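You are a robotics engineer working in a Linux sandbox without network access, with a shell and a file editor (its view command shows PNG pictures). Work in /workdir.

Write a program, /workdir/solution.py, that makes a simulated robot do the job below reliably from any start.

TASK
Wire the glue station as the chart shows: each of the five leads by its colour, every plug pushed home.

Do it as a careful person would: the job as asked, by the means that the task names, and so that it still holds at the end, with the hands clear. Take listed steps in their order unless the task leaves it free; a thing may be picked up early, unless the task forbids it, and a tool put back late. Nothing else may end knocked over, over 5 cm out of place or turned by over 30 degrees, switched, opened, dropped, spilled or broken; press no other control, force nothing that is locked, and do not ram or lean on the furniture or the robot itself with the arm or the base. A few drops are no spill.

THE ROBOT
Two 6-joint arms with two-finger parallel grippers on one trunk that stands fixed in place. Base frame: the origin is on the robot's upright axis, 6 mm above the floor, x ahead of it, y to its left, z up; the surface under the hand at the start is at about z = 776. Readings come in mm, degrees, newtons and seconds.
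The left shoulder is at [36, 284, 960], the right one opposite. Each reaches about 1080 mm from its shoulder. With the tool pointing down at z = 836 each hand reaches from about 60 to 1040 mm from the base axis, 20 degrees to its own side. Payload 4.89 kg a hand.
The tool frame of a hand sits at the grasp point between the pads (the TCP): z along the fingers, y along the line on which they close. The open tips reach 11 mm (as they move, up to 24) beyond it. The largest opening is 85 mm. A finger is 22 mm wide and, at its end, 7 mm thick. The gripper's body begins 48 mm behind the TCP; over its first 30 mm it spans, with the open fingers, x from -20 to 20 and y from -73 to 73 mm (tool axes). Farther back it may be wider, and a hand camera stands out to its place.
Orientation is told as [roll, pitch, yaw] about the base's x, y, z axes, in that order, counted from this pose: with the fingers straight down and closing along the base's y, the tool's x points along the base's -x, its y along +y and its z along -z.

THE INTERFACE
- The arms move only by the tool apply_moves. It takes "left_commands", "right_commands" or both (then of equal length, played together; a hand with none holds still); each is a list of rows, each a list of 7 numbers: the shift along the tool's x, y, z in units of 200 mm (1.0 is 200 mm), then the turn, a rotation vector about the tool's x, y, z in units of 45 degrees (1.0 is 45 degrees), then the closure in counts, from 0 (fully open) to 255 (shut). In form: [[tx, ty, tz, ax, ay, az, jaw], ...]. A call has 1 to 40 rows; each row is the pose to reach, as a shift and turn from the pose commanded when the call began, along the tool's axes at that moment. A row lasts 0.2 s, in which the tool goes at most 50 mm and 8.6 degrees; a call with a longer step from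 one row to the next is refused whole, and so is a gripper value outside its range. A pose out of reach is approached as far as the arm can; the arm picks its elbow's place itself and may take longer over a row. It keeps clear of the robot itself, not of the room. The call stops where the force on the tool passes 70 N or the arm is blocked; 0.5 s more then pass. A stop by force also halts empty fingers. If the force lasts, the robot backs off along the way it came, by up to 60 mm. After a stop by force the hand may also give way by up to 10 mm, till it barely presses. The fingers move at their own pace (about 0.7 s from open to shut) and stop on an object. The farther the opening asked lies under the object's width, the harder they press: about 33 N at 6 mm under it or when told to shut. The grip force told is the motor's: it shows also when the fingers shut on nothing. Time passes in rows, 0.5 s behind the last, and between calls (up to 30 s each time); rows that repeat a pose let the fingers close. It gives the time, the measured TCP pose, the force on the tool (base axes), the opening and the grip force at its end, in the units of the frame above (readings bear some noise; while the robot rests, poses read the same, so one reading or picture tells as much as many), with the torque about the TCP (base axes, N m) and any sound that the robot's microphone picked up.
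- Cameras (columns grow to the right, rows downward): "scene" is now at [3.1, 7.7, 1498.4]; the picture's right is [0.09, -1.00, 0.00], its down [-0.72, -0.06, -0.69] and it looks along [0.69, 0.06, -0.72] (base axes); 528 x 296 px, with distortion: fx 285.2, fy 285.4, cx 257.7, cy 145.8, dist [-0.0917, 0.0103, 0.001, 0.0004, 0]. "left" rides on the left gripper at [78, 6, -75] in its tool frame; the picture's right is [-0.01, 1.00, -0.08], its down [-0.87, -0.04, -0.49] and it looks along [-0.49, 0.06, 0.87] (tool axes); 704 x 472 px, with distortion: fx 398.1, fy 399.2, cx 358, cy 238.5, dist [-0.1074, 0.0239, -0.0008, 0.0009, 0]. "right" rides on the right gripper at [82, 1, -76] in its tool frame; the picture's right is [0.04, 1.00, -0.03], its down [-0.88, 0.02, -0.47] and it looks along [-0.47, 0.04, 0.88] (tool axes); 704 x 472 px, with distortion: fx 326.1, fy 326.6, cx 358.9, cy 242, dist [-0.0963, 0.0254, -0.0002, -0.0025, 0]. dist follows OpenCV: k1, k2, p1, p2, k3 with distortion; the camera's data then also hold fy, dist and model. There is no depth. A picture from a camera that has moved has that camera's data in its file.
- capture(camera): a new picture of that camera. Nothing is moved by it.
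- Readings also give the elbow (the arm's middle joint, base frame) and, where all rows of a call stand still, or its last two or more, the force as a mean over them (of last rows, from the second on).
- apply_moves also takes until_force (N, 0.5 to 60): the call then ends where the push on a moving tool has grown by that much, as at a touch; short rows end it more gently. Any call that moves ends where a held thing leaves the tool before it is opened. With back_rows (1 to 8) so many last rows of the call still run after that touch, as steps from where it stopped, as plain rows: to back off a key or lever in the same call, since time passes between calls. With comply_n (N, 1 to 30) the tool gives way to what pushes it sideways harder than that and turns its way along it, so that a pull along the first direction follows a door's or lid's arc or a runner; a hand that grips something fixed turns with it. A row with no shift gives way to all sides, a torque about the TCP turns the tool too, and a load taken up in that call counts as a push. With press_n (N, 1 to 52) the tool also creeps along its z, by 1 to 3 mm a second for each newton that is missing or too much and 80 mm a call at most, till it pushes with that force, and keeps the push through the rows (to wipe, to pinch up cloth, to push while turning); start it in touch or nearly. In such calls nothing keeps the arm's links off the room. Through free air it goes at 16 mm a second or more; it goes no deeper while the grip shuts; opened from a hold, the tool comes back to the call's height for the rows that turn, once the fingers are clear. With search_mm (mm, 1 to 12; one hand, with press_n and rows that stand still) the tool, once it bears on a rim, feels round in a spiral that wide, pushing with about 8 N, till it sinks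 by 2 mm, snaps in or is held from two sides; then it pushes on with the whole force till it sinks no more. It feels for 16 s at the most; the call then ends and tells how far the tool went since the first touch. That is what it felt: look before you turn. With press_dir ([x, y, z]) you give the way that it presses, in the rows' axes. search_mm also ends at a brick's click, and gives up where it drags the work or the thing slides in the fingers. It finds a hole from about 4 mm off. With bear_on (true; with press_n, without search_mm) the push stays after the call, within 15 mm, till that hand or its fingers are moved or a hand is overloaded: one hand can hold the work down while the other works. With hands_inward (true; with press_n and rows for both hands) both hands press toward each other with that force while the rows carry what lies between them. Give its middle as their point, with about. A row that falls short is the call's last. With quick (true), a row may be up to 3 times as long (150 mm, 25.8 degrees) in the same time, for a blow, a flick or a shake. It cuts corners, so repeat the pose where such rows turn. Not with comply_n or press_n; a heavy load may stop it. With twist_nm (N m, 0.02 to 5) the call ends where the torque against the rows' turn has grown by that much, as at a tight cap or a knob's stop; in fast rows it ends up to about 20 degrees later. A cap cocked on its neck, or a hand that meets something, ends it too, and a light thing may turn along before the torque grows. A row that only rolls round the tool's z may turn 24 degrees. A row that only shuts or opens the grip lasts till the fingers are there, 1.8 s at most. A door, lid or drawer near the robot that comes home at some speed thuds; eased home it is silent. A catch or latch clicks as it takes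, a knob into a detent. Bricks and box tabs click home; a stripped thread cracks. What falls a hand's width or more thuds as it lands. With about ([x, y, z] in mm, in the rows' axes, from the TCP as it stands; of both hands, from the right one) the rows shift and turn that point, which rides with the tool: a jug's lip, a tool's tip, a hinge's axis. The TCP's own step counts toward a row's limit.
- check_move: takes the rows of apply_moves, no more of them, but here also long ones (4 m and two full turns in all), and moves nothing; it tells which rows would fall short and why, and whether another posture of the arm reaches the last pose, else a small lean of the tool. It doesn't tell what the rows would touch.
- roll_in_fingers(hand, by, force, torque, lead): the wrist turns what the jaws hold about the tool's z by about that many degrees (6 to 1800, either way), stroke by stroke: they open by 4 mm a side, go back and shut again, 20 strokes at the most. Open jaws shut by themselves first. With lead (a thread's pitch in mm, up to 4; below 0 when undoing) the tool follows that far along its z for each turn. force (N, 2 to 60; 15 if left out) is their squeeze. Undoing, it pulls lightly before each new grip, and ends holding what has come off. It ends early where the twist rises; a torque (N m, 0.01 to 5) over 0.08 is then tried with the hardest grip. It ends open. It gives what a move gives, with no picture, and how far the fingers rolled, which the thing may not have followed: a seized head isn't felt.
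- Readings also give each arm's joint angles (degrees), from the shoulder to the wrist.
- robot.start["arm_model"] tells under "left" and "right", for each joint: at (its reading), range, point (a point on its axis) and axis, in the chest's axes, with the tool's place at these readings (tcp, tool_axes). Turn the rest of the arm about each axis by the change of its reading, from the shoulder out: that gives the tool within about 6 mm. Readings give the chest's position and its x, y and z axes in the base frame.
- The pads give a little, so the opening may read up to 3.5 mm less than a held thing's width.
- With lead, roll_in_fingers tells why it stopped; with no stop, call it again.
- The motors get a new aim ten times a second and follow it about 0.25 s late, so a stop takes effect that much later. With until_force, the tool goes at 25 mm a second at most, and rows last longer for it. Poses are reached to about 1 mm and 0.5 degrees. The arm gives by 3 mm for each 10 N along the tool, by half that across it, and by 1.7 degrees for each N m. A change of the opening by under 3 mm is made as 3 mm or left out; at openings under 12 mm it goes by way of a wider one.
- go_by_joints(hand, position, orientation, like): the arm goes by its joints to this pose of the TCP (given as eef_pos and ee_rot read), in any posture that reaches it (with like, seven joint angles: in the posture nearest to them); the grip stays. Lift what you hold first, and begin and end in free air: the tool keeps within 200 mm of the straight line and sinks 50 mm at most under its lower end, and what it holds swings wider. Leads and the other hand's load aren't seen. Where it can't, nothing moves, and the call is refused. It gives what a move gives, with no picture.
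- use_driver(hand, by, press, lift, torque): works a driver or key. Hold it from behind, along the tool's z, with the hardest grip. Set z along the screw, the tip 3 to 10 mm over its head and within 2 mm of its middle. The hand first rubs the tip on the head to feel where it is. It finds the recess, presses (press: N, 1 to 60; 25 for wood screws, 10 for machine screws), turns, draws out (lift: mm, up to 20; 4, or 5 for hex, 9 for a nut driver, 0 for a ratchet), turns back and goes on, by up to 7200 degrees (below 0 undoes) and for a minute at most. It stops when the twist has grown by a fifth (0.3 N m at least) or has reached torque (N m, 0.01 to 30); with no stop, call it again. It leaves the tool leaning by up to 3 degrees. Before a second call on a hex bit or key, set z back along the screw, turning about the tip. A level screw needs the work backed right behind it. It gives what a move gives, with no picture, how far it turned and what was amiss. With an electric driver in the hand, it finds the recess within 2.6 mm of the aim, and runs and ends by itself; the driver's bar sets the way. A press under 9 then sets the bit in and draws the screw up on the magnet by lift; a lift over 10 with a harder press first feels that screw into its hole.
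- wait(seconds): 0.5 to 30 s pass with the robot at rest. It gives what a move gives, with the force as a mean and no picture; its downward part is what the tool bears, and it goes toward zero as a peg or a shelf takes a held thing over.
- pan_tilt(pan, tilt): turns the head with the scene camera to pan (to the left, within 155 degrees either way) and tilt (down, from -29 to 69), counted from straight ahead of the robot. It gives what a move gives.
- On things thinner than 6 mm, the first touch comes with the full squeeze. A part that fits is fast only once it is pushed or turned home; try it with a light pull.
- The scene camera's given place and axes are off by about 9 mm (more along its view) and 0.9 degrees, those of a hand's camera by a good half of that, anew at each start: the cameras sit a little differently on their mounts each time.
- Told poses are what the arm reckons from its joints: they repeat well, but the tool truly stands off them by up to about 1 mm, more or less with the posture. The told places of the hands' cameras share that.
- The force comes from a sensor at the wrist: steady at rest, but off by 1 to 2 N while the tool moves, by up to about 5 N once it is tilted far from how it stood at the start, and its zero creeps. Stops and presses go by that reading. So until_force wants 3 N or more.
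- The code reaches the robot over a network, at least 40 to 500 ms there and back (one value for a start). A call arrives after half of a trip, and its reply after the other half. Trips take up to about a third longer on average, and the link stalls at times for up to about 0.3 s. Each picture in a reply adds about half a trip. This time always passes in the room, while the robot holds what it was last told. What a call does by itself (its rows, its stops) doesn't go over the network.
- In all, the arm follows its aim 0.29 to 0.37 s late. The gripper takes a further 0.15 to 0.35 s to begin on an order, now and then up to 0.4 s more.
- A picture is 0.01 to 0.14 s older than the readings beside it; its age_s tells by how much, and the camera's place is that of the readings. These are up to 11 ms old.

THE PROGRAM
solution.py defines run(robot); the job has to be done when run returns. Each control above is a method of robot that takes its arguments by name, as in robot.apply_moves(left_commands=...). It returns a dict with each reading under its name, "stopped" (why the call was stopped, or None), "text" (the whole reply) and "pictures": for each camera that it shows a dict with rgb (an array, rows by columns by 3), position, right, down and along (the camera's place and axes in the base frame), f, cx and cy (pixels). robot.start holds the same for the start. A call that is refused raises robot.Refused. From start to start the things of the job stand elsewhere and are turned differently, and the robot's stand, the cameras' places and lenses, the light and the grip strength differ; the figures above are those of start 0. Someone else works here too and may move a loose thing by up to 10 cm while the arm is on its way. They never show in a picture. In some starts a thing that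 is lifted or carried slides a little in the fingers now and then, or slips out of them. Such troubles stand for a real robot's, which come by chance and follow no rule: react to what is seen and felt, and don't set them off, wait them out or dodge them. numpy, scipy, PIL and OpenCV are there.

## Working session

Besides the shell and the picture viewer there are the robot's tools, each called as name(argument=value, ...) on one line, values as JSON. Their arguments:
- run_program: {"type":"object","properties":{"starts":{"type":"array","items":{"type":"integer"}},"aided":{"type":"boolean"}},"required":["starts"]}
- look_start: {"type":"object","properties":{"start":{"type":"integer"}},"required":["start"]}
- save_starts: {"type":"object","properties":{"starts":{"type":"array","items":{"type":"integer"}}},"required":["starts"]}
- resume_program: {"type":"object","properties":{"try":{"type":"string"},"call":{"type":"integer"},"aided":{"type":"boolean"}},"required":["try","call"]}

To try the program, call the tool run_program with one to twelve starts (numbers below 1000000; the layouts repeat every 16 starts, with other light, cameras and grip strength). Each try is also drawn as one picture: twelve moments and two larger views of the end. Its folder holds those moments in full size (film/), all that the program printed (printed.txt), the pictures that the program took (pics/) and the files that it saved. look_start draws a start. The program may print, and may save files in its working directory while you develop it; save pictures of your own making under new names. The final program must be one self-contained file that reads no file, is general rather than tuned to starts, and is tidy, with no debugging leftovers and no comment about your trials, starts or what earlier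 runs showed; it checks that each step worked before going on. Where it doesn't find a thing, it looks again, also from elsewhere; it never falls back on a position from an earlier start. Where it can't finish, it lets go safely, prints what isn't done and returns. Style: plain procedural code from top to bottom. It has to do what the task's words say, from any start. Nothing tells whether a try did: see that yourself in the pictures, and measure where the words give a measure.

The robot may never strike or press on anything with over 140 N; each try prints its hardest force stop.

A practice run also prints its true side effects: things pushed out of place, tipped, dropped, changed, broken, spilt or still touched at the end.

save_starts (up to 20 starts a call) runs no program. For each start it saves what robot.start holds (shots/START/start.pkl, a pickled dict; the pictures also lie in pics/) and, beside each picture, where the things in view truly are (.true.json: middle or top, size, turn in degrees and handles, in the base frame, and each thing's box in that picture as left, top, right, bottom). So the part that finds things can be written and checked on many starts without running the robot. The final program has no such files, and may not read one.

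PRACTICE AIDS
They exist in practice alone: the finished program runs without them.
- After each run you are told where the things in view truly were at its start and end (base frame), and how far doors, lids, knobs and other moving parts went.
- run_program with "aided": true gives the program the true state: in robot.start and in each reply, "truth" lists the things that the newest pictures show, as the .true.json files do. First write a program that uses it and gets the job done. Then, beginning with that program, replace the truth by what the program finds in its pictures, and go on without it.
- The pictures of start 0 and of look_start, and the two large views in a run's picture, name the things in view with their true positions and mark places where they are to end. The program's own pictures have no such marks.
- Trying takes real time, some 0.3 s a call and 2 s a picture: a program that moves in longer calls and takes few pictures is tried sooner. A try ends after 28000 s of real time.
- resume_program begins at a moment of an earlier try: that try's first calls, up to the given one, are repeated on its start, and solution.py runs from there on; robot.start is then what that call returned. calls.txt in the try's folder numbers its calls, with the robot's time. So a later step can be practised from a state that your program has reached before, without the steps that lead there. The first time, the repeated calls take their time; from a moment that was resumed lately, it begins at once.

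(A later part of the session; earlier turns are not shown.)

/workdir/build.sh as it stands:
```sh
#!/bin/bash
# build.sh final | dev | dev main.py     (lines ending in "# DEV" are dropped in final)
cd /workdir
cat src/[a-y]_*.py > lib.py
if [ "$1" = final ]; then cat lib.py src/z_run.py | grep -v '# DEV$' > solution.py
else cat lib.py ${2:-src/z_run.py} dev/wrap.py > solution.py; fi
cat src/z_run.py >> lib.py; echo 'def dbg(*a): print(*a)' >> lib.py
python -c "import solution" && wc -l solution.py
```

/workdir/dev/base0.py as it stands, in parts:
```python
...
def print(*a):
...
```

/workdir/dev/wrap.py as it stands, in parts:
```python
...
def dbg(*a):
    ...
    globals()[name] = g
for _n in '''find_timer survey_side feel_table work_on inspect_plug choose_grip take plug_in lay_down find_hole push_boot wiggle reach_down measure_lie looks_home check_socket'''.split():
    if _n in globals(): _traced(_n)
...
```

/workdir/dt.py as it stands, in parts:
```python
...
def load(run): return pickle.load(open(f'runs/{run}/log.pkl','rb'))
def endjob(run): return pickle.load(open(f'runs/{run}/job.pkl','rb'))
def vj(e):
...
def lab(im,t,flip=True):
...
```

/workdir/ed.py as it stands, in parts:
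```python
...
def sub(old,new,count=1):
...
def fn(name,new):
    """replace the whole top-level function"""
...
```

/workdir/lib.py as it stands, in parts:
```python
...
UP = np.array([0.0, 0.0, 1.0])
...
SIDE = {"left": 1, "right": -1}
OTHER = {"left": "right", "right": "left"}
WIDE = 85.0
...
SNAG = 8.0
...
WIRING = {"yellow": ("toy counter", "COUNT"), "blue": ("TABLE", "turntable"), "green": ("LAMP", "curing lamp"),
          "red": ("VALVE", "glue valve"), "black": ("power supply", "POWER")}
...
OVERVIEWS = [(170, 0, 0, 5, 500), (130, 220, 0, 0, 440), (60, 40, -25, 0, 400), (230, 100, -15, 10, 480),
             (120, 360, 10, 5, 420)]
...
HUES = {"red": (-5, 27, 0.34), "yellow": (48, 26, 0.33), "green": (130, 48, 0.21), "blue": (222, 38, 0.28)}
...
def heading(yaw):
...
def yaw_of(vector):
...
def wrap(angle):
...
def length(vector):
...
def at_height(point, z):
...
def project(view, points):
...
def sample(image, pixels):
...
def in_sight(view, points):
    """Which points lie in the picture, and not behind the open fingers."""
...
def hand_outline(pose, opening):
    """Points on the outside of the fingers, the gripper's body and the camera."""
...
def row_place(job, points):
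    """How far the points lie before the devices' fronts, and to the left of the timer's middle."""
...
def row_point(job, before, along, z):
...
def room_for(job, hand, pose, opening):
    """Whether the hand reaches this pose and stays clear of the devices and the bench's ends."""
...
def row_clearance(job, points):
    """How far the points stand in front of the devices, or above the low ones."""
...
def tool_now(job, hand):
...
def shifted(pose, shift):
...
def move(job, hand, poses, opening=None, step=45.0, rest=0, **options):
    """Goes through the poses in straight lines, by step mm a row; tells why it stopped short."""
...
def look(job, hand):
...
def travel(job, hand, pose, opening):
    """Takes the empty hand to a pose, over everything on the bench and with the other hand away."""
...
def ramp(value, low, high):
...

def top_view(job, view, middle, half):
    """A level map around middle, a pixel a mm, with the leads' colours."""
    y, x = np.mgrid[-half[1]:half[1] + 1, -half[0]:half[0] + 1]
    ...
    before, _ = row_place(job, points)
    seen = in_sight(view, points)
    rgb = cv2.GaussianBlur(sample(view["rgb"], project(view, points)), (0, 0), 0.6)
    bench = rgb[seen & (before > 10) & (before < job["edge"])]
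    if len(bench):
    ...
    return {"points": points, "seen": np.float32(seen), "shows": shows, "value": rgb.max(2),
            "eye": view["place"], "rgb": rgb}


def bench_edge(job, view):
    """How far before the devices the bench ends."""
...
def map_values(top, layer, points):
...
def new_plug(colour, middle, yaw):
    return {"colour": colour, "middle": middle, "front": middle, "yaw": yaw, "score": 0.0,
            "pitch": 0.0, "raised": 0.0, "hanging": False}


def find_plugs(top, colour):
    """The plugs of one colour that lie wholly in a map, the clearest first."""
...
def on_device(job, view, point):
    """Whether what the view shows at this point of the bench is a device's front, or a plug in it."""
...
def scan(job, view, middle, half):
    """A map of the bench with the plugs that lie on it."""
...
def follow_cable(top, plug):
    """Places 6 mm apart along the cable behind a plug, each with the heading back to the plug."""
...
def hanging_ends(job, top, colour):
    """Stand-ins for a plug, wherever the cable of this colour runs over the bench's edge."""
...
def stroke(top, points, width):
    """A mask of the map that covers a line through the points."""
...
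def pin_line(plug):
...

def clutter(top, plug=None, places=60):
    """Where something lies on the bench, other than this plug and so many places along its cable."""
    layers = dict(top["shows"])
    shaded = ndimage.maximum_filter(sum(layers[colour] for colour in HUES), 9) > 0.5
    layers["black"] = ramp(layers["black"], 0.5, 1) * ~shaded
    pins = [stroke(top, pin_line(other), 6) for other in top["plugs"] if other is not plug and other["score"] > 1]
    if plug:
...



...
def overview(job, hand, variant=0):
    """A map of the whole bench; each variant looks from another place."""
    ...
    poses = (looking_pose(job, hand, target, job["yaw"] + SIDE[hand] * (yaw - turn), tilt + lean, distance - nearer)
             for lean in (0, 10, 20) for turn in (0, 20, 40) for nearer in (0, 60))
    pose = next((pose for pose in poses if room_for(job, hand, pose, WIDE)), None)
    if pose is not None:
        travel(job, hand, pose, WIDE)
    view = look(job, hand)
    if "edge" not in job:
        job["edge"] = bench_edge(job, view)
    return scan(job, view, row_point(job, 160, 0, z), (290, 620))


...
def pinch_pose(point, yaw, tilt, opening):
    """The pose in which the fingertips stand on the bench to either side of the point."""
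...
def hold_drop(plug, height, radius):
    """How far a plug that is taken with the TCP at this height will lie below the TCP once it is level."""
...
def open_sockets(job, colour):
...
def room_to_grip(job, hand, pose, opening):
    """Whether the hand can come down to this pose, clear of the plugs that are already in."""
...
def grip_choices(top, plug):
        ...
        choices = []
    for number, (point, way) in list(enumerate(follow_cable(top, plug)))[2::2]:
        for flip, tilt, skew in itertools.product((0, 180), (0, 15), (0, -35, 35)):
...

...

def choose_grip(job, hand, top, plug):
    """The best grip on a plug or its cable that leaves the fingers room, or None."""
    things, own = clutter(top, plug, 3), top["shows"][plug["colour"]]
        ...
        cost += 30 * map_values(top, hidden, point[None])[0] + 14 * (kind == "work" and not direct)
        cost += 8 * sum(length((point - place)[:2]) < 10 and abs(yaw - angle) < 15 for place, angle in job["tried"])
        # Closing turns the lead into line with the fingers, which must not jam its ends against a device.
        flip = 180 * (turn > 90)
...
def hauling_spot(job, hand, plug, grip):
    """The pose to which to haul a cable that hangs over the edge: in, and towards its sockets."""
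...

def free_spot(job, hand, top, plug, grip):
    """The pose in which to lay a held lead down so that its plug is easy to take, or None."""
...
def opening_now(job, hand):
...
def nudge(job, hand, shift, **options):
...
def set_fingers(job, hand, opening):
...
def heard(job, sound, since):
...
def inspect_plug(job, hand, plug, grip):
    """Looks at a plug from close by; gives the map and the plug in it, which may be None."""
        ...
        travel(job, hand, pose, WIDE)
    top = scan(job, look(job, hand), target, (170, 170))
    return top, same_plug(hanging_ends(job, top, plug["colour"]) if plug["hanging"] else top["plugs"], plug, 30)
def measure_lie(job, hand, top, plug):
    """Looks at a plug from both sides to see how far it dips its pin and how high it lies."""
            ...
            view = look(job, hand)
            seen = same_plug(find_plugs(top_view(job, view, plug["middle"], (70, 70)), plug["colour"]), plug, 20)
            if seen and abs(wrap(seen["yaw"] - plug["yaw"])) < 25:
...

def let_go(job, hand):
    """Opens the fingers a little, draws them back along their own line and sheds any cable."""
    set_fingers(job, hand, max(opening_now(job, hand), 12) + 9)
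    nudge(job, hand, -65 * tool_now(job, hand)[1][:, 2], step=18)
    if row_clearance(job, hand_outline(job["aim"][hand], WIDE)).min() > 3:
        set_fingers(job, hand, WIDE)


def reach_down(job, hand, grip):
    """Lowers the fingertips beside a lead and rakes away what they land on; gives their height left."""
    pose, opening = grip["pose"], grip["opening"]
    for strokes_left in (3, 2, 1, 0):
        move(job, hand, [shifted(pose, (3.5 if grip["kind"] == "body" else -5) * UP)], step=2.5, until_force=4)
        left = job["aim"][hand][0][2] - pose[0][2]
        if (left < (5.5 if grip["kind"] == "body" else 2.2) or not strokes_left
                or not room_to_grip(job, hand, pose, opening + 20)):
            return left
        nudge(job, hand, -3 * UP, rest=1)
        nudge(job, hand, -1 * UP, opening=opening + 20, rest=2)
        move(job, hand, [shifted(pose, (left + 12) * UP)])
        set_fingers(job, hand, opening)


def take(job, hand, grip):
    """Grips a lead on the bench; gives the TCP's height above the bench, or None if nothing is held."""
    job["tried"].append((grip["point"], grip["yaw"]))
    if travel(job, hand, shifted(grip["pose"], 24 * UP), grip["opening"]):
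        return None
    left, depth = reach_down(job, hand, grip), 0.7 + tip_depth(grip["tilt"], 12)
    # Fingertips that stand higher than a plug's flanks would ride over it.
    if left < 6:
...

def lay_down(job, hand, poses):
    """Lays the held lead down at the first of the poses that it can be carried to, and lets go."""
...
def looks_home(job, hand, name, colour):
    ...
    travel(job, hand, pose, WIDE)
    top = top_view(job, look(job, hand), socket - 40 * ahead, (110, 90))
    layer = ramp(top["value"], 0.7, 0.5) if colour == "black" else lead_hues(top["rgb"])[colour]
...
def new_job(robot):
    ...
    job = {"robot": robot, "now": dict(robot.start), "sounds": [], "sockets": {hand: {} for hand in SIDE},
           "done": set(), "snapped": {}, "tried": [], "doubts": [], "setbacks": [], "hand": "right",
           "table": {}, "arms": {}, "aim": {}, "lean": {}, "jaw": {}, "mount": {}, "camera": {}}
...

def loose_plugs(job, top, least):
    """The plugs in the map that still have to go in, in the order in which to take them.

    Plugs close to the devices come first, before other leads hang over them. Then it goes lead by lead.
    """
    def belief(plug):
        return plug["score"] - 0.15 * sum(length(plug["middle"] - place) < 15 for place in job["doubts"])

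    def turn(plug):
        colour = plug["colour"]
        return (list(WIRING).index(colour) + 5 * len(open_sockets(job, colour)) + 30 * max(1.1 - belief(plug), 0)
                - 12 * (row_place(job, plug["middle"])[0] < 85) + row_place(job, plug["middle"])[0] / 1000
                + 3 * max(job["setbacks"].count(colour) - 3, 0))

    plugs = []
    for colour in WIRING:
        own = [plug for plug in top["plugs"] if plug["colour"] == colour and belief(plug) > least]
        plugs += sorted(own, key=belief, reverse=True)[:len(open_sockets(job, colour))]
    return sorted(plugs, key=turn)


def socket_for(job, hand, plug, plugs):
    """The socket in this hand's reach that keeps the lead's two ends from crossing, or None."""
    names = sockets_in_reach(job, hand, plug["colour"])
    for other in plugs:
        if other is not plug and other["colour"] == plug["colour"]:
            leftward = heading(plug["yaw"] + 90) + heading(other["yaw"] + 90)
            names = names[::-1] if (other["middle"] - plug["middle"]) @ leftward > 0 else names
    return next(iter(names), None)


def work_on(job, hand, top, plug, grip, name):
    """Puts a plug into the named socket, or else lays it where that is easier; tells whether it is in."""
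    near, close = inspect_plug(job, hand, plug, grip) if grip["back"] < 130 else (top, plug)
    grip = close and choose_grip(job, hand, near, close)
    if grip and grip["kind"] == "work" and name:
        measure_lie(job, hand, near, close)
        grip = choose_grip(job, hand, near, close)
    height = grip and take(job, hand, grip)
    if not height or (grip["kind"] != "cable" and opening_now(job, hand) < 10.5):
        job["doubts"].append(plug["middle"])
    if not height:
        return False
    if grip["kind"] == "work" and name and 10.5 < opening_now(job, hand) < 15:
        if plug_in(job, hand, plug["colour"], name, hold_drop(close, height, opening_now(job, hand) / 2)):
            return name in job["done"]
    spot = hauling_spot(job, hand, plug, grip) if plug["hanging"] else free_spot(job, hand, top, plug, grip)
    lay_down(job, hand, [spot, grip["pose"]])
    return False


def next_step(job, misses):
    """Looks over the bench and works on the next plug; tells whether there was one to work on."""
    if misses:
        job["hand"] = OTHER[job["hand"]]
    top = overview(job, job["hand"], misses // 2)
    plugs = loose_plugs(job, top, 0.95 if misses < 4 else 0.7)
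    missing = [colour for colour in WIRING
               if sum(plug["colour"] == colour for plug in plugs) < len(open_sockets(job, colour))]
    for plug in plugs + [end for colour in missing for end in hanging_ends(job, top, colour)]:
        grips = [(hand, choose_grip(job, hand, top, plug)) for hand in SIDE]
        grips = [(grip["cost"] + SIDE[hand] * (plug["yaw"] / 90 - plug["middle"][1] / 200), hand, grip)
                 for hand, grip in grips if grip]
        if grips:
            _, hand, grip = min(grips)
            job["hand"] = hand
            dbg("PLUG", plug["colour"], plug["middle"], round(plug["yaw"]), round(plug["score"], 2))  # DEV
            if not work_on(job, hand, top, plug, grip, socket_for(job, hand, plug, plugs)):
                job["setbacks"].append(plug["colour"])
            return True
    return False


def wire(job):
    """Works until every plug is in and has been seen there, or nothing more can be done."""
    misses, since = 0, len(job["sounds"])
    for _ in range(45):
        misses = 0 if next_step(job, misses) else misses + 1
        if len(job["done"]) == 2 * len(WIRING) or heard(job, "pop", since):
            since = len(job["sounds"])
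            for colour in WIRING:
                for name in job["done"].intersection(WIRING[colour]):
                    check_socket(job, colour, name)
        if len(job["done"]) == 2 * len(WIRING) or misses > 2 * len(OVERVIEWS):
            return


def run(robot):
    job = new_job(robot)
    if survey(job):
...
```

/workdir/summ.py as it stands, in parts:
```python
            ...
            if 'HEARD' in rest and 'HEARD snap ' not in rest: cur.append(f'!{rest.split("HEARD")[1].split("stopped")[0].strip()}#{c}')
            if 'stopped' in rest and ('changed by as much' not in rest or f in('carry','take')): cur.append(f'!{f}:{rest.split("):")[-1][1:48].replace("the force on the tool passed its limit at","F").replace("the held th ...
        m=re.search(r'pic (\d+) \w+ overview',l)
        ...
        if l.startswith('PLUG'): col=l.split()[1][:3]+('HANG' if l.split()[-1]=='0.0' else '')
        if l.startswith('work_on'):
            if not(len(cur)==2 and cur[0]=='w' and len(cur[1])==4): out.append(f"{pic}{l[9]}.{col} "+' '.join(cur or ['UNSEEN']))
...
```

```bash
cd /workdir && cp -r src /tmp/src_018 && cat > e3.py <<'E'
from ed import *
sub('''def clutter(top, plug=None, places=60):
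    """Where something lies on the bench, other than this plug and so many places along its cable."""
    layers = dict(top["shows"])
    shaded = ndimage.maximum_filter(sum(layers[colour] for colour in HUES), 9) > 0.5
    layers["black"] = ramp(layers["black"], 0.5, 1) * ~shaded
''','''def without_shadows(top):
    shaded = ndimage.maximum_filter(sum(top["shows"][colour] for colour in HUES), 9) > 0.5
    return dict(top["shows"], black=ramp(top["shows"]["black"], 0.5, 1) * ~shaded)


def loop_roots(job, colour):
    """The places above which a lead that is plugged in is free to bend."""
    return np.array([at_height(job["sockets"]["left"][name] - 65 * heading(job["yaw"]), job["table"]["left"])
                     for name in WIRING[colour]])


def slack_loop(job, top, colour):
    """Where a lead that is plugged into two nearby sockets lies far out on the bench."""
    roots, (before, _) = loop_roots(job, colour), row_place(job, top["points"])
    if open_sockets(job, colour) or length(roots[0] - roots[1]) > 200:
        return np.zeros(before.shape, bool)
    labels, _ = ndimage.label((top["shows"][colour] > 0.5) & (before > 50) & (before < job["edge"] - 8))
    return (labels > 0) & (np.bincount(labels.ravel())[labels] > 120) & (before > 115)


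def lies_on(job, top, loop, colour):
    """Whether the slack loop of one lead lies on the lead of this colour, or close beside it."""
    pins = [stroke(top, pin_line(plug), 6) for plug in top["plugs"] if plug["colour"] == colour]
    near = ndimage.maximum_filter(slack_loop(job, top, loop), 25)
    return (sum(pins, without_shadows(top)[colour]) * near).sum() > 40


def bight_ends(job, top, colour):
    """Stand-ins for a plug from which the cable runs either way from the far end of a slack loop."""
    middle, points = loop_roots(job, colour).mean(0), top["points"][slack_loop(job, top, colour)]
    apex = points[length(points - middle).argmax()]
    ways = [wrap(yaw_of(apex - middle) + turn) for turn in (90, -90)]
    return [dict(new_plug(colour, apex + 26 * heading(way), way), hanging=True) for way in ways]


def clutter(top, plug=None, places=60):
    """Where something lies on the bench, other than this plug and so many places along its cable."""
    layers = without_shadows(top)
''')
sub('''        cost += 8 * sum(length((point - place)[:2]) < 10 and abs(yaw - angle) < 15 for place, angle in job["tried"])
''','''        cost += sum((length((point - place)[:2]) < 18) * (5 + 5 * (abs(yaw - angle) < 15))
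                    for place, angle in job["tried"])
''')
sub('''def free_spot(job, hand, top, plug, grip):''','''def loop_spot(job, hand, top, colour, grip, plugs):
    """The pose in which to lay a held loop down away from the plugs, above all the first; and its pivot."""
    roots, spots = loop_roots(job, colour), []
    for swing in (-78, -55, -25, 25, 55, 78):
        pivot, way = roots[int(swing < 0)], job["yaw"] + 180 + swing
        point = pivot + (length(grip["point"] - pivot) - 5) * heading(way)
        space = ndimage.distance_transform_edt(stroke(top, [roots[0], point, roots[1], roots.mean(0), point], 5) == 0)
        gaps = [map_values(top, space, np.array([plug["middle"] - 30 * heading(plug["yaw"]), *pin_line(plug)])).min()
                for plug in plugs]
        weights = [1 if plug["colour"] == plugs[0]["colour"] else 0.3 for plug in plugs]
        cables = sum(without_shadows(top)[other] for other in WIRING if open_sockets(job, other))
        cost = np.maximum(60 - np.array(gaps), 0) @ weights + min((cables * (space < 10)).sum() / 15, 25)
        spots.append((cost + 40 * (length(point - grip["point"]) < 70), point, pivot))
    for _, point, pivot in sorted(spots, key=lambda spot: spot[0])[:2]:
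        turn = wrap(yaw_of(point - pivot) - yaw_of(grip["point"] - pivot))
        for share in (0.8, 0.4):
            pose = pinch_pose(point, grip["yaw"] + share * turn, grip["tilt"], 13)
            if room_to_grip(job, hand, pose, 30):
                return pose, pivot
    return None


def free_spot(job, hand, top, plug, grip):''')
fn('let_go','''
def let_go(job, hand):
    """Opens the fingers a little, draws them back along their own line and sheds any cable."""
    set_fingers(job, hand, max(opening_now(job, hand), 12) + 9)
    nudge(job, hand, -65 * tool_now(job, hand)[1][:, 2], step=18, until_force=SNAG)
    if row_clearance(job, hand_outline(job["aim"][hand], WIDE)).min() > 3:
        set_fingers(job, hand, WIDE)


def get_clear(job, hand):
    """Raises the open hand slowly out of the leads' reach, and slips off a loop that holds a finger."""
    low = job["aim"][hand]
    before, along = row_place(job, low[0])
    highs = ((row_point(job, max(before, out), share * along, job["middle"][2] + 280), *low[1:])
             for out in (130, 230) for share in (1, 0.5, 0))
    high = next((pose for pose in highs if room_for(job, hand, pose, WIDE)), low)
    for aside, twirl in ((80, 0), (-80, 0), (0, 70), (0, -70)):
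        if not move(job, hand, [high], until_force=SNAG):
            return
        slack = (low[0] + aside * heading(job["yaw"] + 90), low[1] + twirl, low[2])
        move(job, hand, [low] + [slack] * room_to_grip(job, hand, slack, WIDE), until_force=SNAG)


def spread_fingers(job, hand, openings, sink):
    """Presses on what the fingertips stand on and opens them step by step, which draws it aside."""
    nudge(job, hand, -2.7 * UP, rest=1)
    for opening in openings:
        nudge(job, hand, -sink * UP, opening=opening, rest=2)
''')
fn('reach_down','''
def reach_down(job, hand, grip):
    """Lowers the fingertips beside a lead and clears away what they land on; gives their height left."""
    pose, opening, body = grip["pose"], grip["opening"], grip["kind"] == "body"
    spread = next((opening + more for more in (20, 13, 7) if room_to_grip(job, hand, pose, opening + more)), opening)
    for strokes_left in (4, 3, 2, 1, 0):
        move(job, hand, [shifted(pose, (3.5 if body else -5) * UP)], step=2.5, until_force=4)
        left = job["aim"][hand][0][2] - pose[0][2]
        if left < (5.5 if body else 2.2) or not strokes_left:
            return left
        above = shifted(pose, (left + 12) * UP)
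        if left > 6.5 and grip["kind"] != "cable" and strokes_left % 2 == 0:
            # From the top of a plug the fingertips slide down its sides and get behind its neighbour.
            move(job, hand, [above])
            set_fingers(job, hand, 6)
            move(job, hand, [pose], step=2.5, until_force=4)
            spread_fingers(job, hand, (9.3, 12.6, 16, spread), 1.5)
        else:
            spread_fingers(job, hand, (spread,), 1)
        move(job, hand, [above])
        set_fingers(job, hand, opening)
''')
sub('''def lay_down(job, hand, poses):''','''def swing_over(job, hand, pose, pivot):
    """Takes a held loop towards a pose in an arch, so that it stays off what lies under it."""
    start = job["aim"][hand]
    track = np.linspace(np.hstack(start), np.hstack(pose), 9)[1:-1]
    rises = np.sqrt(np.maximum(length(start[0] - pivot) ** 2 - length(track[:, :3] - pivot) ** 2, 0))
    move(job, hand, [(point[:3] + (45 + 0.85 * rise) * UP, *point[3:]) for point, rise in zip(track, rises)],
         step=25, until_force=SNAG)


def lay_down(job, hand, poses):''')
fn('loose_plugs','''
def loose_plugs(job, top, least):
    """The plugs in the map that still have to go in: the clear ones first, and those near the devices."""
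    def belief(plug):
        return plug["score"] - 0.15 * sum(length(plug["middle"] - place) < 15 for place in job["doubts"])

    plugs = []
    for colour in WIRING:
        own = [plug for plug in top["plugs"] if plug["colour"] == colour and belief(plug) > least]
        plugs += sorted(own, key=belief, reverse=True)[:len(open_sockets(job, colour))]
    return sorted(plugs, key=lambda plug: max(1.1 - belief(plug), 0) + row_place(job, plug["middle"])[0] / 30000)


def leads_in_turn(job):
    """The unfinished leads: first one that is half done, last one that has given much trouble."""
    def turn(colour):
        return 5 * len(open_sockets(job, colour)) + 2 * max(job["setbacks"].count(colour) - 7, 0)

    return sorted((colour for colour in WIRING if open_sockets(job, colour)), key=turn)


def in_the_way(job, plugs, colour):
    """The other leads' plugs that would be hard to get at under this lead, the outermost first."""
    if len(open_sockets(job, colour)) < 2:
        return []
    left, right = row_place(job, loop_roots(job, colour))[1]
    places = [(*row_place(job, plug["middle"]), plug) for plug in plugs[::-1]]
    return [plug for before, along, plug in places if plug["colour"] != colour and plug["score"] > 1
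            and before < 125 and right - 50 < along < left + 50 and job["setbacks"].count(plug["colour"]) < 4]


def best_grips(job, top, plugs):
    """Each hand's best grip on each of the plugs as (hand, grip), the easiest first."""
    grips = [(hand, choose_grip(job, hand, top, plug), plug["yaw"] / 90 - plug["middle"][1] / 200)
             for plug in plugs for hand in SIDE]
    grips = sorted((entry for entry in grips if entry[1]), key=lambda entry: entry[1]["cost"] + SIDE[entry[0]] * entry[2])
    return [(hand, grip) for hand, grip, _ in grips]
''')
fn('work_on','''
def work_on(job, hand, top, plug, grip, name):
    """Puts a plug into the named socket, or else lays it where that is easier."""
    near, close = inspect_plug(job, hand, plug, grip) if grip["back"] < 130 else (top, plug)
    grip = close and choose_grip(job, hand, near, close)
    if grip and grip["kind"] == "work" and name:
        measure_lie(job, hand, near, close)
        grip = choose_grip(job, hand, near, close)
    height = grip and take(job, hand, grip)
    if not height or (grip["kind"] != "cable" and opening_now(job, hand) < 10.5):
        job["doubts"].append(plug["middle"])
    if not height:
        return
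    fit = grip["kind"] == "work" and name and 10.5 < opening_now(job, hand) < 15
    if not (fit and plug_in(job, hand, plug["colour"], name, hold_drop(close, height, opening_now(job, hand) / 2))):
        spot = hauling_spot(job, hand, plug, grip) if plug["hanging"] else free_spot(job, hand, top, plug, grip)
        lay_down(job, hand, [spot, grip["pose"]])
    if job["done"] and (name not in job["done"] or grip["cost"] > 3):
        get_clear(job, hand)


def uncover(job, top, colour, plugs):
    """Lifts a slack loop off the lead of this colour and lays it aside; tells whether it set about that."""
    plugs = sorted(plugs, key=lambda plug: plug["colour"] != colour)
    for loop in WIRING:
        if job["lifted"].count((loop, colour)) > 1 + job["setbacks"].count(colour) // 3 or not lies_on(job, top, loop, colour):
            continue
        for hand, grip in best_grips(job, top, bight_ends(job, top, loop)):
            spot = loop_spot(job, hand, top, loop, grip, plugs)
            if spot:
                job["hand"] = hand
                job["lifted"].append((loop, colour))
                dbg("LOOP", loop, colour, hand, grip["point"], spot)  # DEV
                if take(job, hand, grip):
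                    swing_over(job, hand, *spot)
                    lay_down(job, hand, [spot[0], grip["pose"]])
                    get_clear(job, hand)
                return True
    return False
''')
fn('next_step','''
def next_step(job, misses):
    """Looks over the bench and does the next thing for the lead in turn; tells whether there was one."""
    if misses:
        job["hand"] = OTHER[job["hand"]]
    top = overview(job, job["hand"], misses // 2)
    plugs = loose_plugs(job, top, 0.95 if misses < 4 else 0.7)
    for colour in leads_in_turn(job)[:1 if misses < 3 else None]:
        if uncover(job, top, colour, plugs):
            return True
        own = [plug for plug in plugs if plug["colour"] == colour]
        if len(own) < len(open_sockets(job, colour)):
            own += hanging_ends(job, top, colour)
        for plug in in_the_way(job, plugs, colour) + own:
            for hand, grip in best_grips(job, top, [plug])[:1]:
                name = socket_for(job, hand, plug, plugs) if plug["colour"] == colour else None
                job["hand"] = hand
                dbg("PLUG", plug["colour"], plug["middle"], round(plug["yaw"]), round(plug["score"], 2))  # DEV
                work_on(job, hand, top, plug, grip, name)
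                if name not in job["done"]:
                    job["setbacks"].append(plug["colour"])
                return True
    return False
''')
fn('wire','''
def wire(job):
    """Works until every plug is in and has been seen there, or nothing more can be done."""
    misses, since = 0, len(job["sounds"])
    for _ in range(90):
        misses = 0 if next_step(job, misses) else misses + 1
        if misses == 6:
            job["doubts"].clear()
        if not leads_in_turn(job) or heard(job, "pop", since):
            since = len(job["sounds"])
            for colour in WIRING:
                for name in job["done"].intersection(WIRING[colour]):
                    check_socket(job, colour, name)
        if not leads_in_turn(job) or misses > 3 * len(OVERVIEWS):
            return
''')
sub('''"setbacks": [], "hand"''','''"setbacks": [], "lifted": [], "hand"''')
E
python e3.py && sed -i 's/measure_lie looks_home check_socket/measure_lie looks_home check_socket uncover get_clear/' dev/wrap.py && bash build.sh dev && cat > t_unc.py <<'E'
from dt import *
ims=[]
for a in sys.argv[1:]:
    if '_' in a: L=load(a);r=a;continue
    v,job=vj(L[int(a)]);h=L[int(a)]['cam'];job.setdefault('lifted',[])
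    top=scan(job,v,row_point(job,160,0,job['table'][h]+6.3),(290,620));plugs=loose_plugs(job,top,0.95);c=leads_in_turn(job)[0]
    b,al=np.mgrid[-40:370,520:-560:-1]
    P=row_point(job,0,0,job['table'][h]+6)-b[...,None]*heading(job['yaw'])+al[...,None]*heading(job['yaw']+90)
    im=sample(v['rgb'],project(v,P));im=np.ascontiguousarray(np.clip(im*170/np.median(im),0,255)[:,:,::-1].astype(np.uint8))
    px=lambda p:(int(520-row_place(job,p)[1]),int(row_place(job,p)[0]+40))
    t=''
    for loop in WIRING:
        if lies_on(job,top,loop,c):
            t+=' '+loop
            for hand,g in best_grips(job,top,bight_ends(job,top,loop)):
                s=loop_spot(job,hand,top,loop,g,sorted(plugs,key=lambda p:p['colour']!=c))
                print(r,a,loop,c,hand,round(g['cost']),g['back'],round(g['yaw']),bool(s))
                if s: cv2.arrowedLine(im,px(g['point']),px(s[0][0]),(255,0,255),1);cv2.circle(im,px(g['point']),8,(255,0,255),1);cv2.line(im,px(s[1]),px(s[0][0]),(255,255,0),1);break
    for p in in_the_way(job,plugs,c):
        hand,g=best_grips(job,top,[p])[0];s=free_spot(job,hand,top,p,g)
        print(r,a,'way',p['colour'],hand,g['kind'],g['back'],round(g['cost']),s and round(s[1]-g['yaw']))
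        if s: cv2.arrowedLine(im,px(g['point']),px(s[0]),(255,0,255),1);cv2.line(im,px(s[0]),px(s[0]+(g['back']+45)*heading(s[1]+g['flip'])),(255,255,0),2)
    ims.append(lab(im,f'{r} {a} {c}:{t}',False))
cv2.imwrite('v/a.png',mont(ims,3,0.55))
E
python t_unc.py 018_start29 74 018_start24 84 71 018_start18 77 85 018_start26 74 88 018_start20 75 018_start19 86 018_start28 30 018_start29 30 018_start24 30
```

```text
1515 solution.py
018_start29 74 yellow red left 25 40 -112 True
018_start24 84 yellow black left 34 148 -121 True
018_start24 84 red black left 28 76 132 False
018_start24 84 red black right 27 64 67 True
018_start24 71 yellow red right 34 52 -83 True
018_start18 77 yellow red right 34 136 13 True
018_start18 85 yellow red right 34 40 -146 False
018_start18 85 yellow red left 34 40 -146 True
018_start26 88 yellow red left 26 40 -127 True
018_start28 30 way red left work 0 0 81
018_start29 30 way red left body 0 22 49
018_start29 30 way red left body 0 29 49
```

View /workdir/v/a.png

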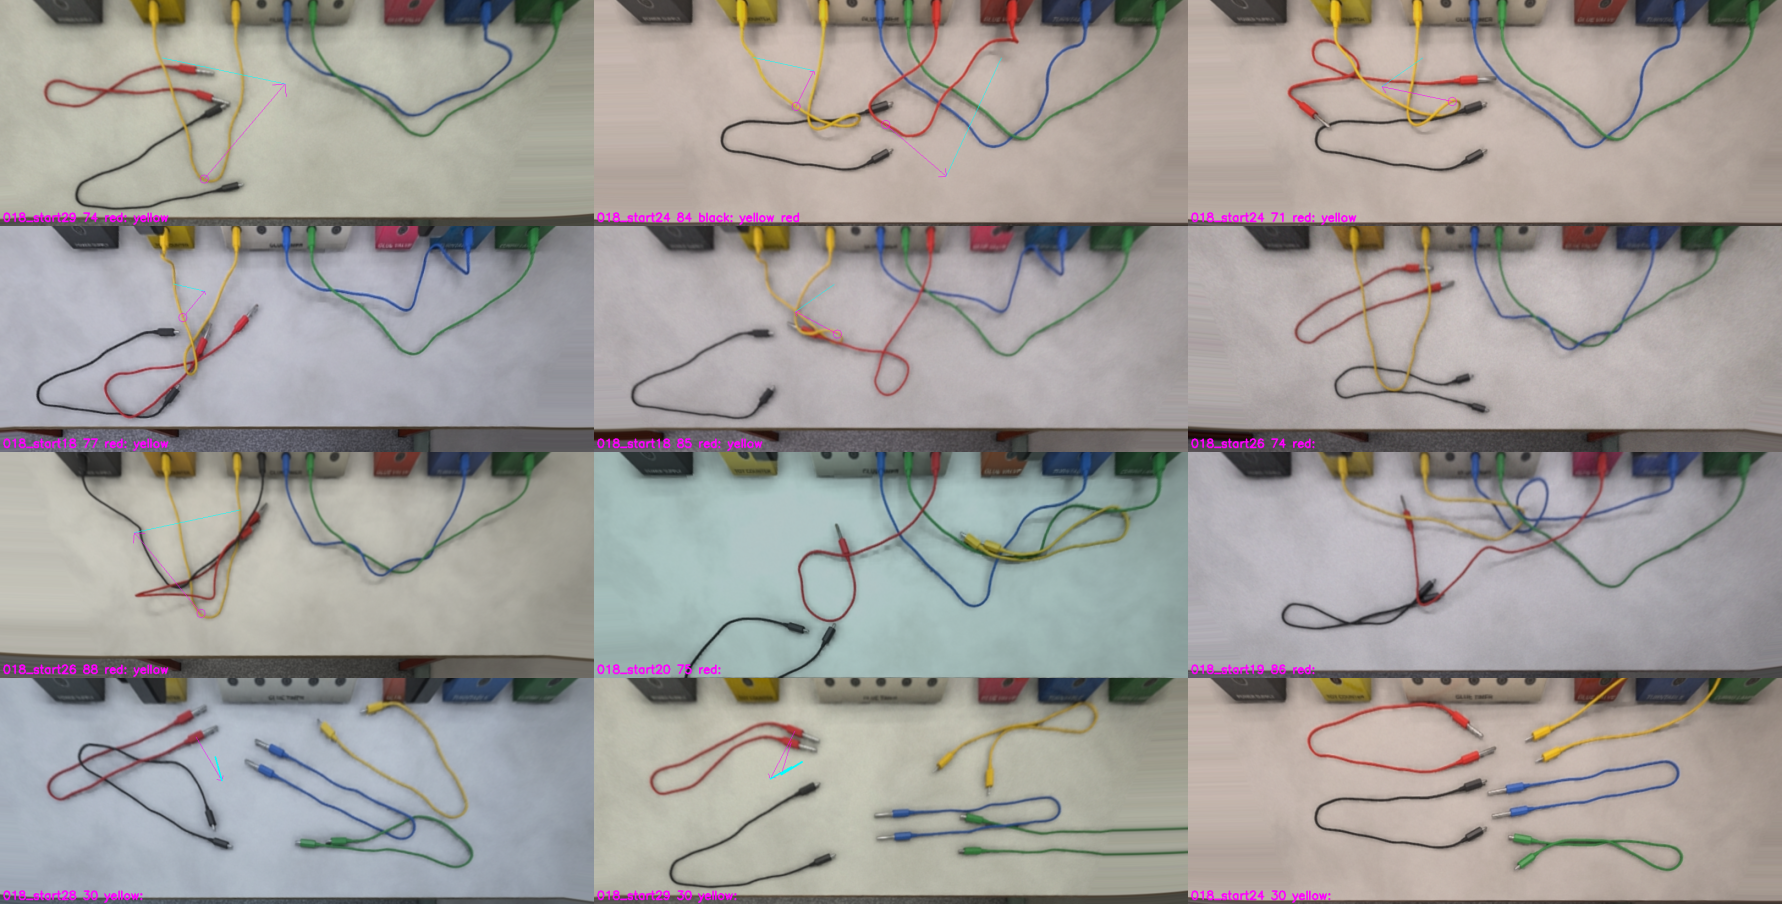

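```bash
cd /workdir
cat > /tmp/t.py <<'E'
import sys;sys.path.insert(0,'/workdir')
from dt import *
for r in sorted(glob.glob('runs/018_*')):
    L=load(r[5:]);O=[i for i,e in enumerate(L) if e['tag']=='overview'];out=[]
    for i in O[:2]:
        v,job=vj(L[i]);h=L[i]['cam'];edge=endjob(r[5:])['edge']
        b,al=np.mgrid[-120:600:5,-700:701:10]
        P=row_point(job,0,0,job['table'][h]+6)-b[...,None]*heading(job['yaw'])+al[...,None]*heading(job['yaw']+90)
        s=in_sight(v,P);ok=s[:,abs(al[0])<380].all(1);w=s[(b[:,0]>40)&(b[:,0]<edge-20)].all(0)
        out.append(f"{h[0]} f{v['lens'][0,0]:.0f} tilt{job['aim'][h][2]:.0f} b {b[ok,0].min()}..{b[ok,0].max()} al {al[0,w].min()}..{al[0,w].max()}")
    print(r[5:],edge,*out)
E
python /tmp/t.py
```

```text
018_start17 322.0 l f407 tilt5 b 30..420 al -390..500 r f397 tilt5 b 40..275 al -360..560
018_start18 323.0 l f348 tilt5 b 15..415 al -500..440 r f368 tilt5 b 15..435 al -450..500
018_start19 355.0 l f396 tilt5 b 40..350 al -430..370 r f330 tilt5 b 15..415 al -510..430
018_start20 368.0 l f369 tilt5 b 20..435 al -520..420 r f380 tilt5 b 55..450 al -510..440
018_start21 327.0 l f362 tilt5 b 35..460 al -500..490 r f378 tilt5 b -5..320 al -530..370
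018_start22 329.0 l f371 tilt5 b 10..400 al -450..480 r f441 tilt5 b 45..295 al -410..360
018_start23 324.0 l f382 tilt5 b 50..325 al -380..460 r f370 tilt5 b 5..405 al -430..480
018_start24 363.0 l f410 tilt5 b -5..350 al -430..370 r f394 tilt5 b 0..260 al -470..330
018_start26 326.0 l f394 tilt5 b -25..260 al -480..350 r f383 tilt5 b 10..450 al -500..410
018_start28 358.0 l f348 tilt5 b -5..465 al -450..530 r f362 tilt5 b 45..430 al -510..440
018_start29 353.0 l f369 tilt5 b 30..405 al -420..450 r f377 tilt5 b -15..380 al -390..480
018_start30 365.0 l f362 tilt5 b 25..435 al -470..450 r f372 tilt5 b 15..415 al -490..410
```

```bash
cd /workdir && cat > e4.py <<'E'
from ed import *
sub('''def top_view(job, view, middle, half):
    """A level map around middle, a pixel a mm, with the leads' colours."""''','''def top_view(job, views, middle, half):
    """A level map around middle, a pixel a mm, with the leads' colours. Later views fill the first one's gaps."""''')
sub('''    seen = in_sight(view, points)
    rgb = cv2.GaussianBlur(sample(view["rgb"], project(view, points)), (0, 0), 0.6)
''','''    seen, rgb = in_sight(views[0], points), sample(views[0]["rgb"], project(views[0], points))
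    for view in views[1:]:
        gaps = in_sight(view, points) & ~ndimage.minimum_filter(seen, 15)
        rgb[gaps] = sample(view["rgb"], project(view, points))[gaps]
        seen |= gaps
    rgb = cv2.GaussianBlur(rgb, (0, 0), 0.6)
''')
sub('''"eye": view["place"], "rgb": rgb}''','''"eye": views[0]["place"], "rgb": rgb}''')
fn('scan','''
def scan(job, views, middle, half):
    """A map of the bench with the plugs that lie on it."""
    top = top_view(job, views, middle, half)
    top["plugs"] = [plug for colour in WIRING for plug in find_plugs(top, colour)
                    if not any(on_device(job, view, plug["middle"]) for view in views)]
    return top
''')
sub('''    if pose is not None:
        travel(job, hand, pose, WIDE)
    view = look(job, hand)
    if "edge" not in job:
        job["edge"] = bench_edge(job, view)
    return scan(job, view, row_point(job, 160, 0, z), (290, 620))''','''    # A second view from the side shows what the fingers hide.
    beside, views = shifted(pose, SIDE[hand] * 135 * heading(job["yaw"] + 90)), []
    for place in [beside] * room_for(job, hand, beside, WIDE) + [pose]:
        travel(job, hand, place, WIDE)
        views.insert(0, look(job, hand))
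    if "edge" not in job:
        job["edge"] = bench_edge(job, views[0])
    return scan(job, views, row_point(job, 160, 0, z), (290, 620))''')
sub('''             for lean in (0, 10, 20) for turn in (0, 20, 40) for nearer in (0, 60))
    pose = next((pose for pose in poses if room_for(job, hand, pose, WIDE)), None)''','''             for lean in (0, 10, 20) for turn in (0, 20, 40) for nearer in (0, 60))
    pose = next((pose for pose in poses if room_for(job, hand, pose, WIDE)), job["aim"][hand])''')
sub('top = scan(job, look(job, hand), target, (170, 170))','top = scan(job, [look(job, hand)], target, (170, 170))')
sub('top_view(job, view, plug["middle"], (70, 70))','top_view(job, [view], plug["middle"], (70, 70))')
sub('top_view(job, look(job, hand), socket','top_view(job, [look(job, hand)], socket')
sub('''        point = pivot + (length(grip["point"] - pivot) - 5) * heading(way)''','''        point = pivot + max(length(grip["point"] - pivot) - 5, 230 - grip["back"]) * heading(way)''')
sub('''def choose_grip(job, hand, top, plug):
    """The best grip on a plug or its cable that leaves the fingers room, or None."""''','''def choose_grip(job, hand, top, plug):
    """The best grip on a plug or its cable that leaves the fingers room, or None."""''')
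sub('''list(enumerate(follow_cable(top, plug)))[2::2]:''','''list(enumerate(follow_cable(top, plug)))[plug["stretch"]]:''')
sub('''"pitch": 0.0, "raised": 0.0, "hanging": False}''','''"pitch": 0.0, "raised": 0.0, "hanging": False, "stretch": slice(2, None, 2)}''')
sub('''apex + 26 * heading(way), way), hanging=True) for way in ways]''','''apex + 26 * heading(way), way), hanging=True, stretch=slice(12)) for way in ways]''')
sub('''    left, right = row_place(job, loop_roots(job, colour))[1]
    places = [(*row_place(job, plug["middle"]), plug) for plug in plugs[::-1]]
    return [plug for before, along, plug in places if plug["colour"] != colour and plug["score"] > 1
            and before < 125 and right - 50 < along < left + 50 and job["setbacks"].count(plug["colour"]) < 4]
''','''    places = [(*row_place(job, plug["middle"]), plug) for plug in plugs]
    swept = [*row_place(job, loop_roots(job, colour))[1], *(along for _, along, plug in places if plug["colour"] == colour)]
    return [plug for before, along, plug in sorted(places, key=lambda place: -place[0])
            if plug["colour"] != colour and plug["score"] > 1 and job["setbacks"].count(plug["colour"]) < 4
            and before < 120 and min(swept) - 30 < along < max(swept) + 50]
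''')
E
python e4.py && python - <<'E'
import re
s=open('summ.py').read()
s=s.replace("""        if l.startswith('work_on'):""","""        if l.startswith('LOOP'): col='LOOP'+l.split()[1][:3]+'/'+l.split()[2][:3];hd=l.split()[3][0]
        if l.startswith('uncover') and 'True' in l[-6:]: out.append(f"{pic}{hd}.{col} "+' '.join(cur));cur=[]
        if l.startswith('work_on'):""").replace("f in('carry','take')","f in('carry','take','get_clear','swing_over')")
open('summ.py','w').write(s)
s=open('ov.py').read()
s=s.replace("if e['tag']=='overview']","if e['tag']=='overview' and not (i+1<len(L) and L[i+1]['tag']=='overview' and L[i+1]['cam']==e['cam'] and L[i+1]['call']==e['call']+2)]")
open('ov.py','w').write(s)
s=open('t_unc.py').read().replace("scan(job,v,","scan(job,[v],");open('t_unc.py','w').write(s)
E
bash build.sh dev; python t_unc.py 018_start24 84 71 018_start18 77 018_start24 30 018_start18 30 018_start17 30 018_start20 32 018_start21 30 018_start26 30
```

```text
1522 solution.py
018_start24 84 yellow black left 35 28 -61 True
018_start24 84 red black left 28 70 132 False
018_start24 84 red black right 27 64 67 True
018_start24 71 yellow red right 33 46 -123 False
018_start24 71 yellow red left 32 34 -58 True
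018_start18 77 yellow red left 41 64 -17 True
018_start24 30 way red left work 0 0 8
018_start24 30 way red left body -7 22 50
018_start18 30 way blue right body 0 14 -4
018_start18 30 way red left work 0 0 91
018_start18 30 way red left cable 172 36 15
018_start17 30 way red left work 0 15 44
018_start20 32 way red left work 0 0 -8
018_start21 30 way blue right work 0 0 -9
018_start21 30 way red left cable 64 38 43
```

View /workdir/v/a.png

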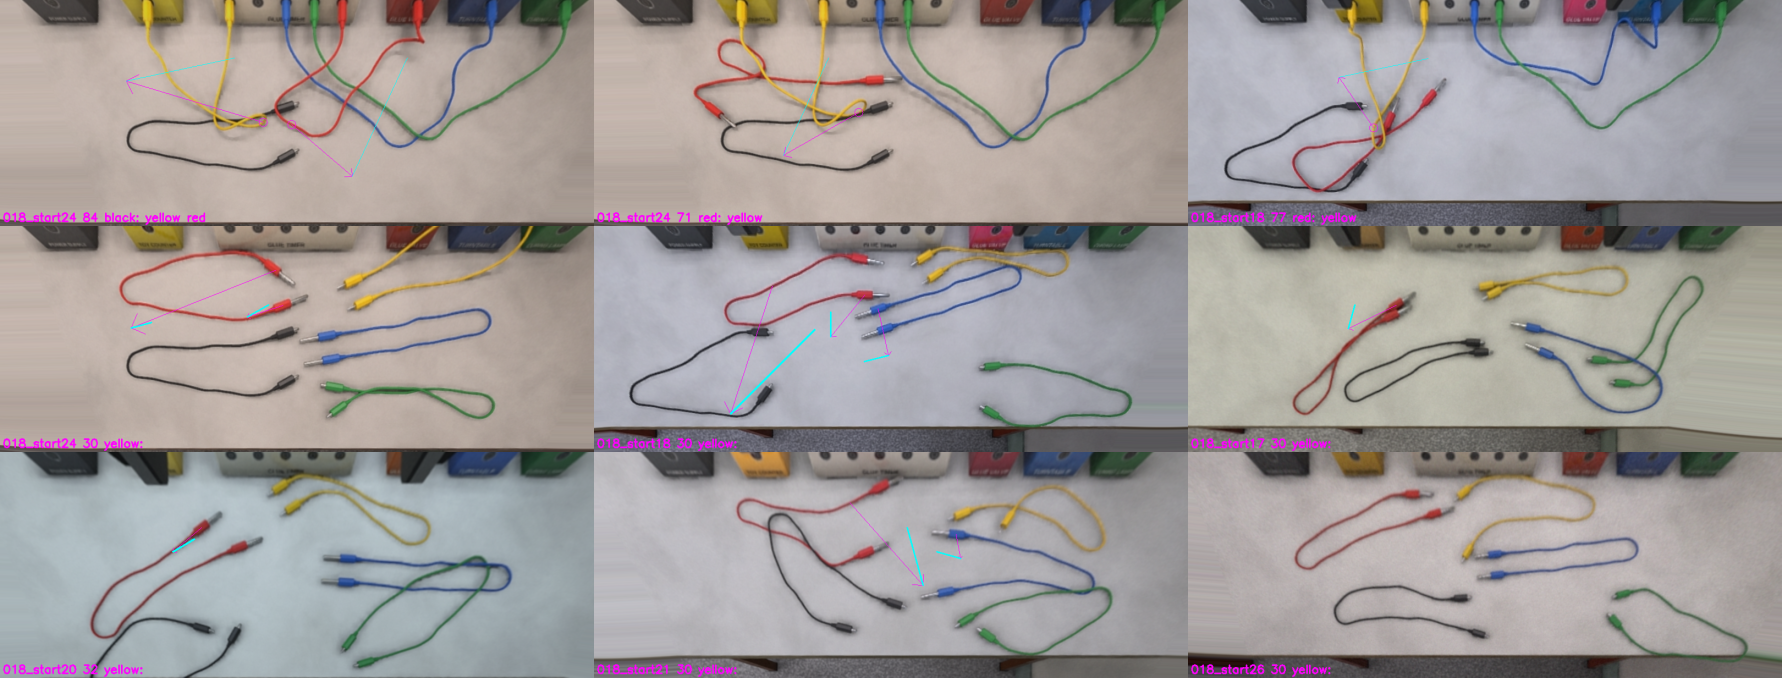

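```bash
cd /workdir && python - <<'E'
from ed import *
sub('and before < 120 and','and before < 92 and')
from dt import *
L=load('018_start26');v,job=vj(L[30]);top=scan(job,[v],row_point(job,160,0,job['table']['right']+6.3),(290,620))
print([(p['colour'],round(p['score'],2),np.array(row_place(job,p['middle']))) for p in top['plugs']])
E
```

```text
[('yellow', np.float32(1.19), array([33.9, 19.1])), ('yellow', np.float32(1.14), array([141. ,  11.5])), ('blue', np.float32(1.15), array([183.6, -39.7])), ('blue', np.float32(1.11), array([145.9, -38.3])), ('green', np.float32(1.06), array([ 266. , -254.5])), ('green', np.float32(0.99), array([ 218.5, -269.4])), ('red', np.float32(0.92), array([ 36.7, 109.9])), ('red', np.float32(0.9), array([71.5, 69.9])), ('black', np.float32(1.29), array([226.2,  24.5])), ('black', np.float32(1.26), array([290.1,  -7.1]))]
```

```bash
cd /workdir && cat > /tmp/t.py <<'E'
import sys;sys.path.insert(0,'/workdir')
from dt import *
ims=[];rows=[]
for r in sorted(glob.glob('runs/018_*')):
    L=load(r[5:]);O=[i for i,e in enumerate(L) if e['tag']=='overview']
    for i in O[:2]:
        v,job=vj(L[i]);h=L[i]['cam'];J=endjob(r[5:]);job['edge']=J['edge']
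        top=scan(job,[v],row_point(job,160,0,J['table'][h]+6.3),(290,620))
        T=[x for x in L[i]['truth'] if x['name'].endswith('plug')];s=''
        for p in top['plugs']:
            ok=any(x['name'].startswith(p['colour']) and length(np.array(x['centre'][:2])-p['middle'][:2])<25 for x in T)
            s+=f" {p['colour'][:3]}{p['score']:.2f}{'' if ok else 'X'}" if not ok or p['score']<1.05 else ''
            if ok and p['score']<1.0 and len(ims)<24:
                x,y=np.int32((p['middle']-top['points'][0,0])[:2]);w=np.s_[max(y-40,0):y+40,max(x-40,0):x+40]
                a=np.clip(top['rgb'][w]*170,0,255)[:,:,::-1];b=np.repeat(top['shows'][p['colour']][w][...,None]*255,3,2)
                ims.append(lab(cv2.resize(np.uint8(np.hstack([a,b])),(320,160)),f"{r[14:]}{h[0]} {p['score']:.2f}",False))
        print(r[14:],h[0],len(top['plugs']),s)
cv2.imwrite('v/a.png',mont(ims,4,1))
E
python /tmp/t.py
```

```text
17 l 15  yel0.94X yel0.88X gre1.09X gre1.01X red0.80X bla1.03
17 r 11  yel0.93X red1.04 bla1.04
18 l 14  yel0.88X gre1.07X gre0.90X red1.00X
18 r 17  gre1.06X gre0.96X red1.00X red0.94X red0.84X red0.81X red0.80X
19 l 17  blu0.96X blu0.94X gre0.87X red0.91X bla1.03X bla0.97X bla0.89X
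19 r 16  gre0.76X red1.03 red0.96 red0.85X red0.85X bla1.11X bla0.87X bla0.85X
20 l 13  gre0.99X gre0.78X gre0.77X
20 r 18  yel1.02X yel0.94X yel0.81X gre1.11X gre0.92X gre0.90X red1.04X red0.93X
21 l 15  yel0.96X gre1.05X gre0.95X gre0.82X gre0.79X
21 r 16  yel0.98 blu1.04X blu0.97X gre1.05X gre0.86X gre0.80X
22 l 18  yel0.90X yel0.79X gre0.94X gre0.88X gre0.85X red0.91X red0.88X red0.82X
22 r 15  yel0.91X yel0.91X gre0.77X red0.94X red0.84X
23 l 13  red1.08X red1.00X red0.93X
23 r 15  gre1.07X gre0.87X red0.99X red0.89X red0.76X
24 l 25  yel1.03X gre0.99X gre0.96X gre0.94X gre0.93X gre0.93X gre0.90X gre0.89X gre0.87X gre0.81X gre0.78X gre0.77X bla1.00X bla0.95 bla0.82X
24 r 25  yel1.15X yel0.94X gre0.98X gre0.96X gre0.96X gre0.94X gre0.93X gre0.92X gre0.89X gre0.85X gre0.81X gre0.80X gre0.77X gre0.72X bla0.88X
26 l 15  blu1.04X blu0.82X blu0.81X gre1.08X gre0.82X red0.99 red0.98
26 r 17  gre1.02X gre0.96 gre0.85X gre0.80X gre0.76X gre0.74X red0.93X red0.88 red0.87X red0.84
28 l 16  blu1.06X blu1.01X blu0.93X gre1.06X gre0.97X gre0.94X
28 r 14  yel0.92X yel0.88X gre0.77X red0.86X bla0.84X
29 l 15  yel1.06X gre0.99X gre0.89X gre0.77X red0.82X
29 r 13  yel1.00X yel1.00X gre0.79X
30 l 13  yel0.92X gre0.76X gre0.74X
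30 r 12  gre0.92X gre0.73X
```

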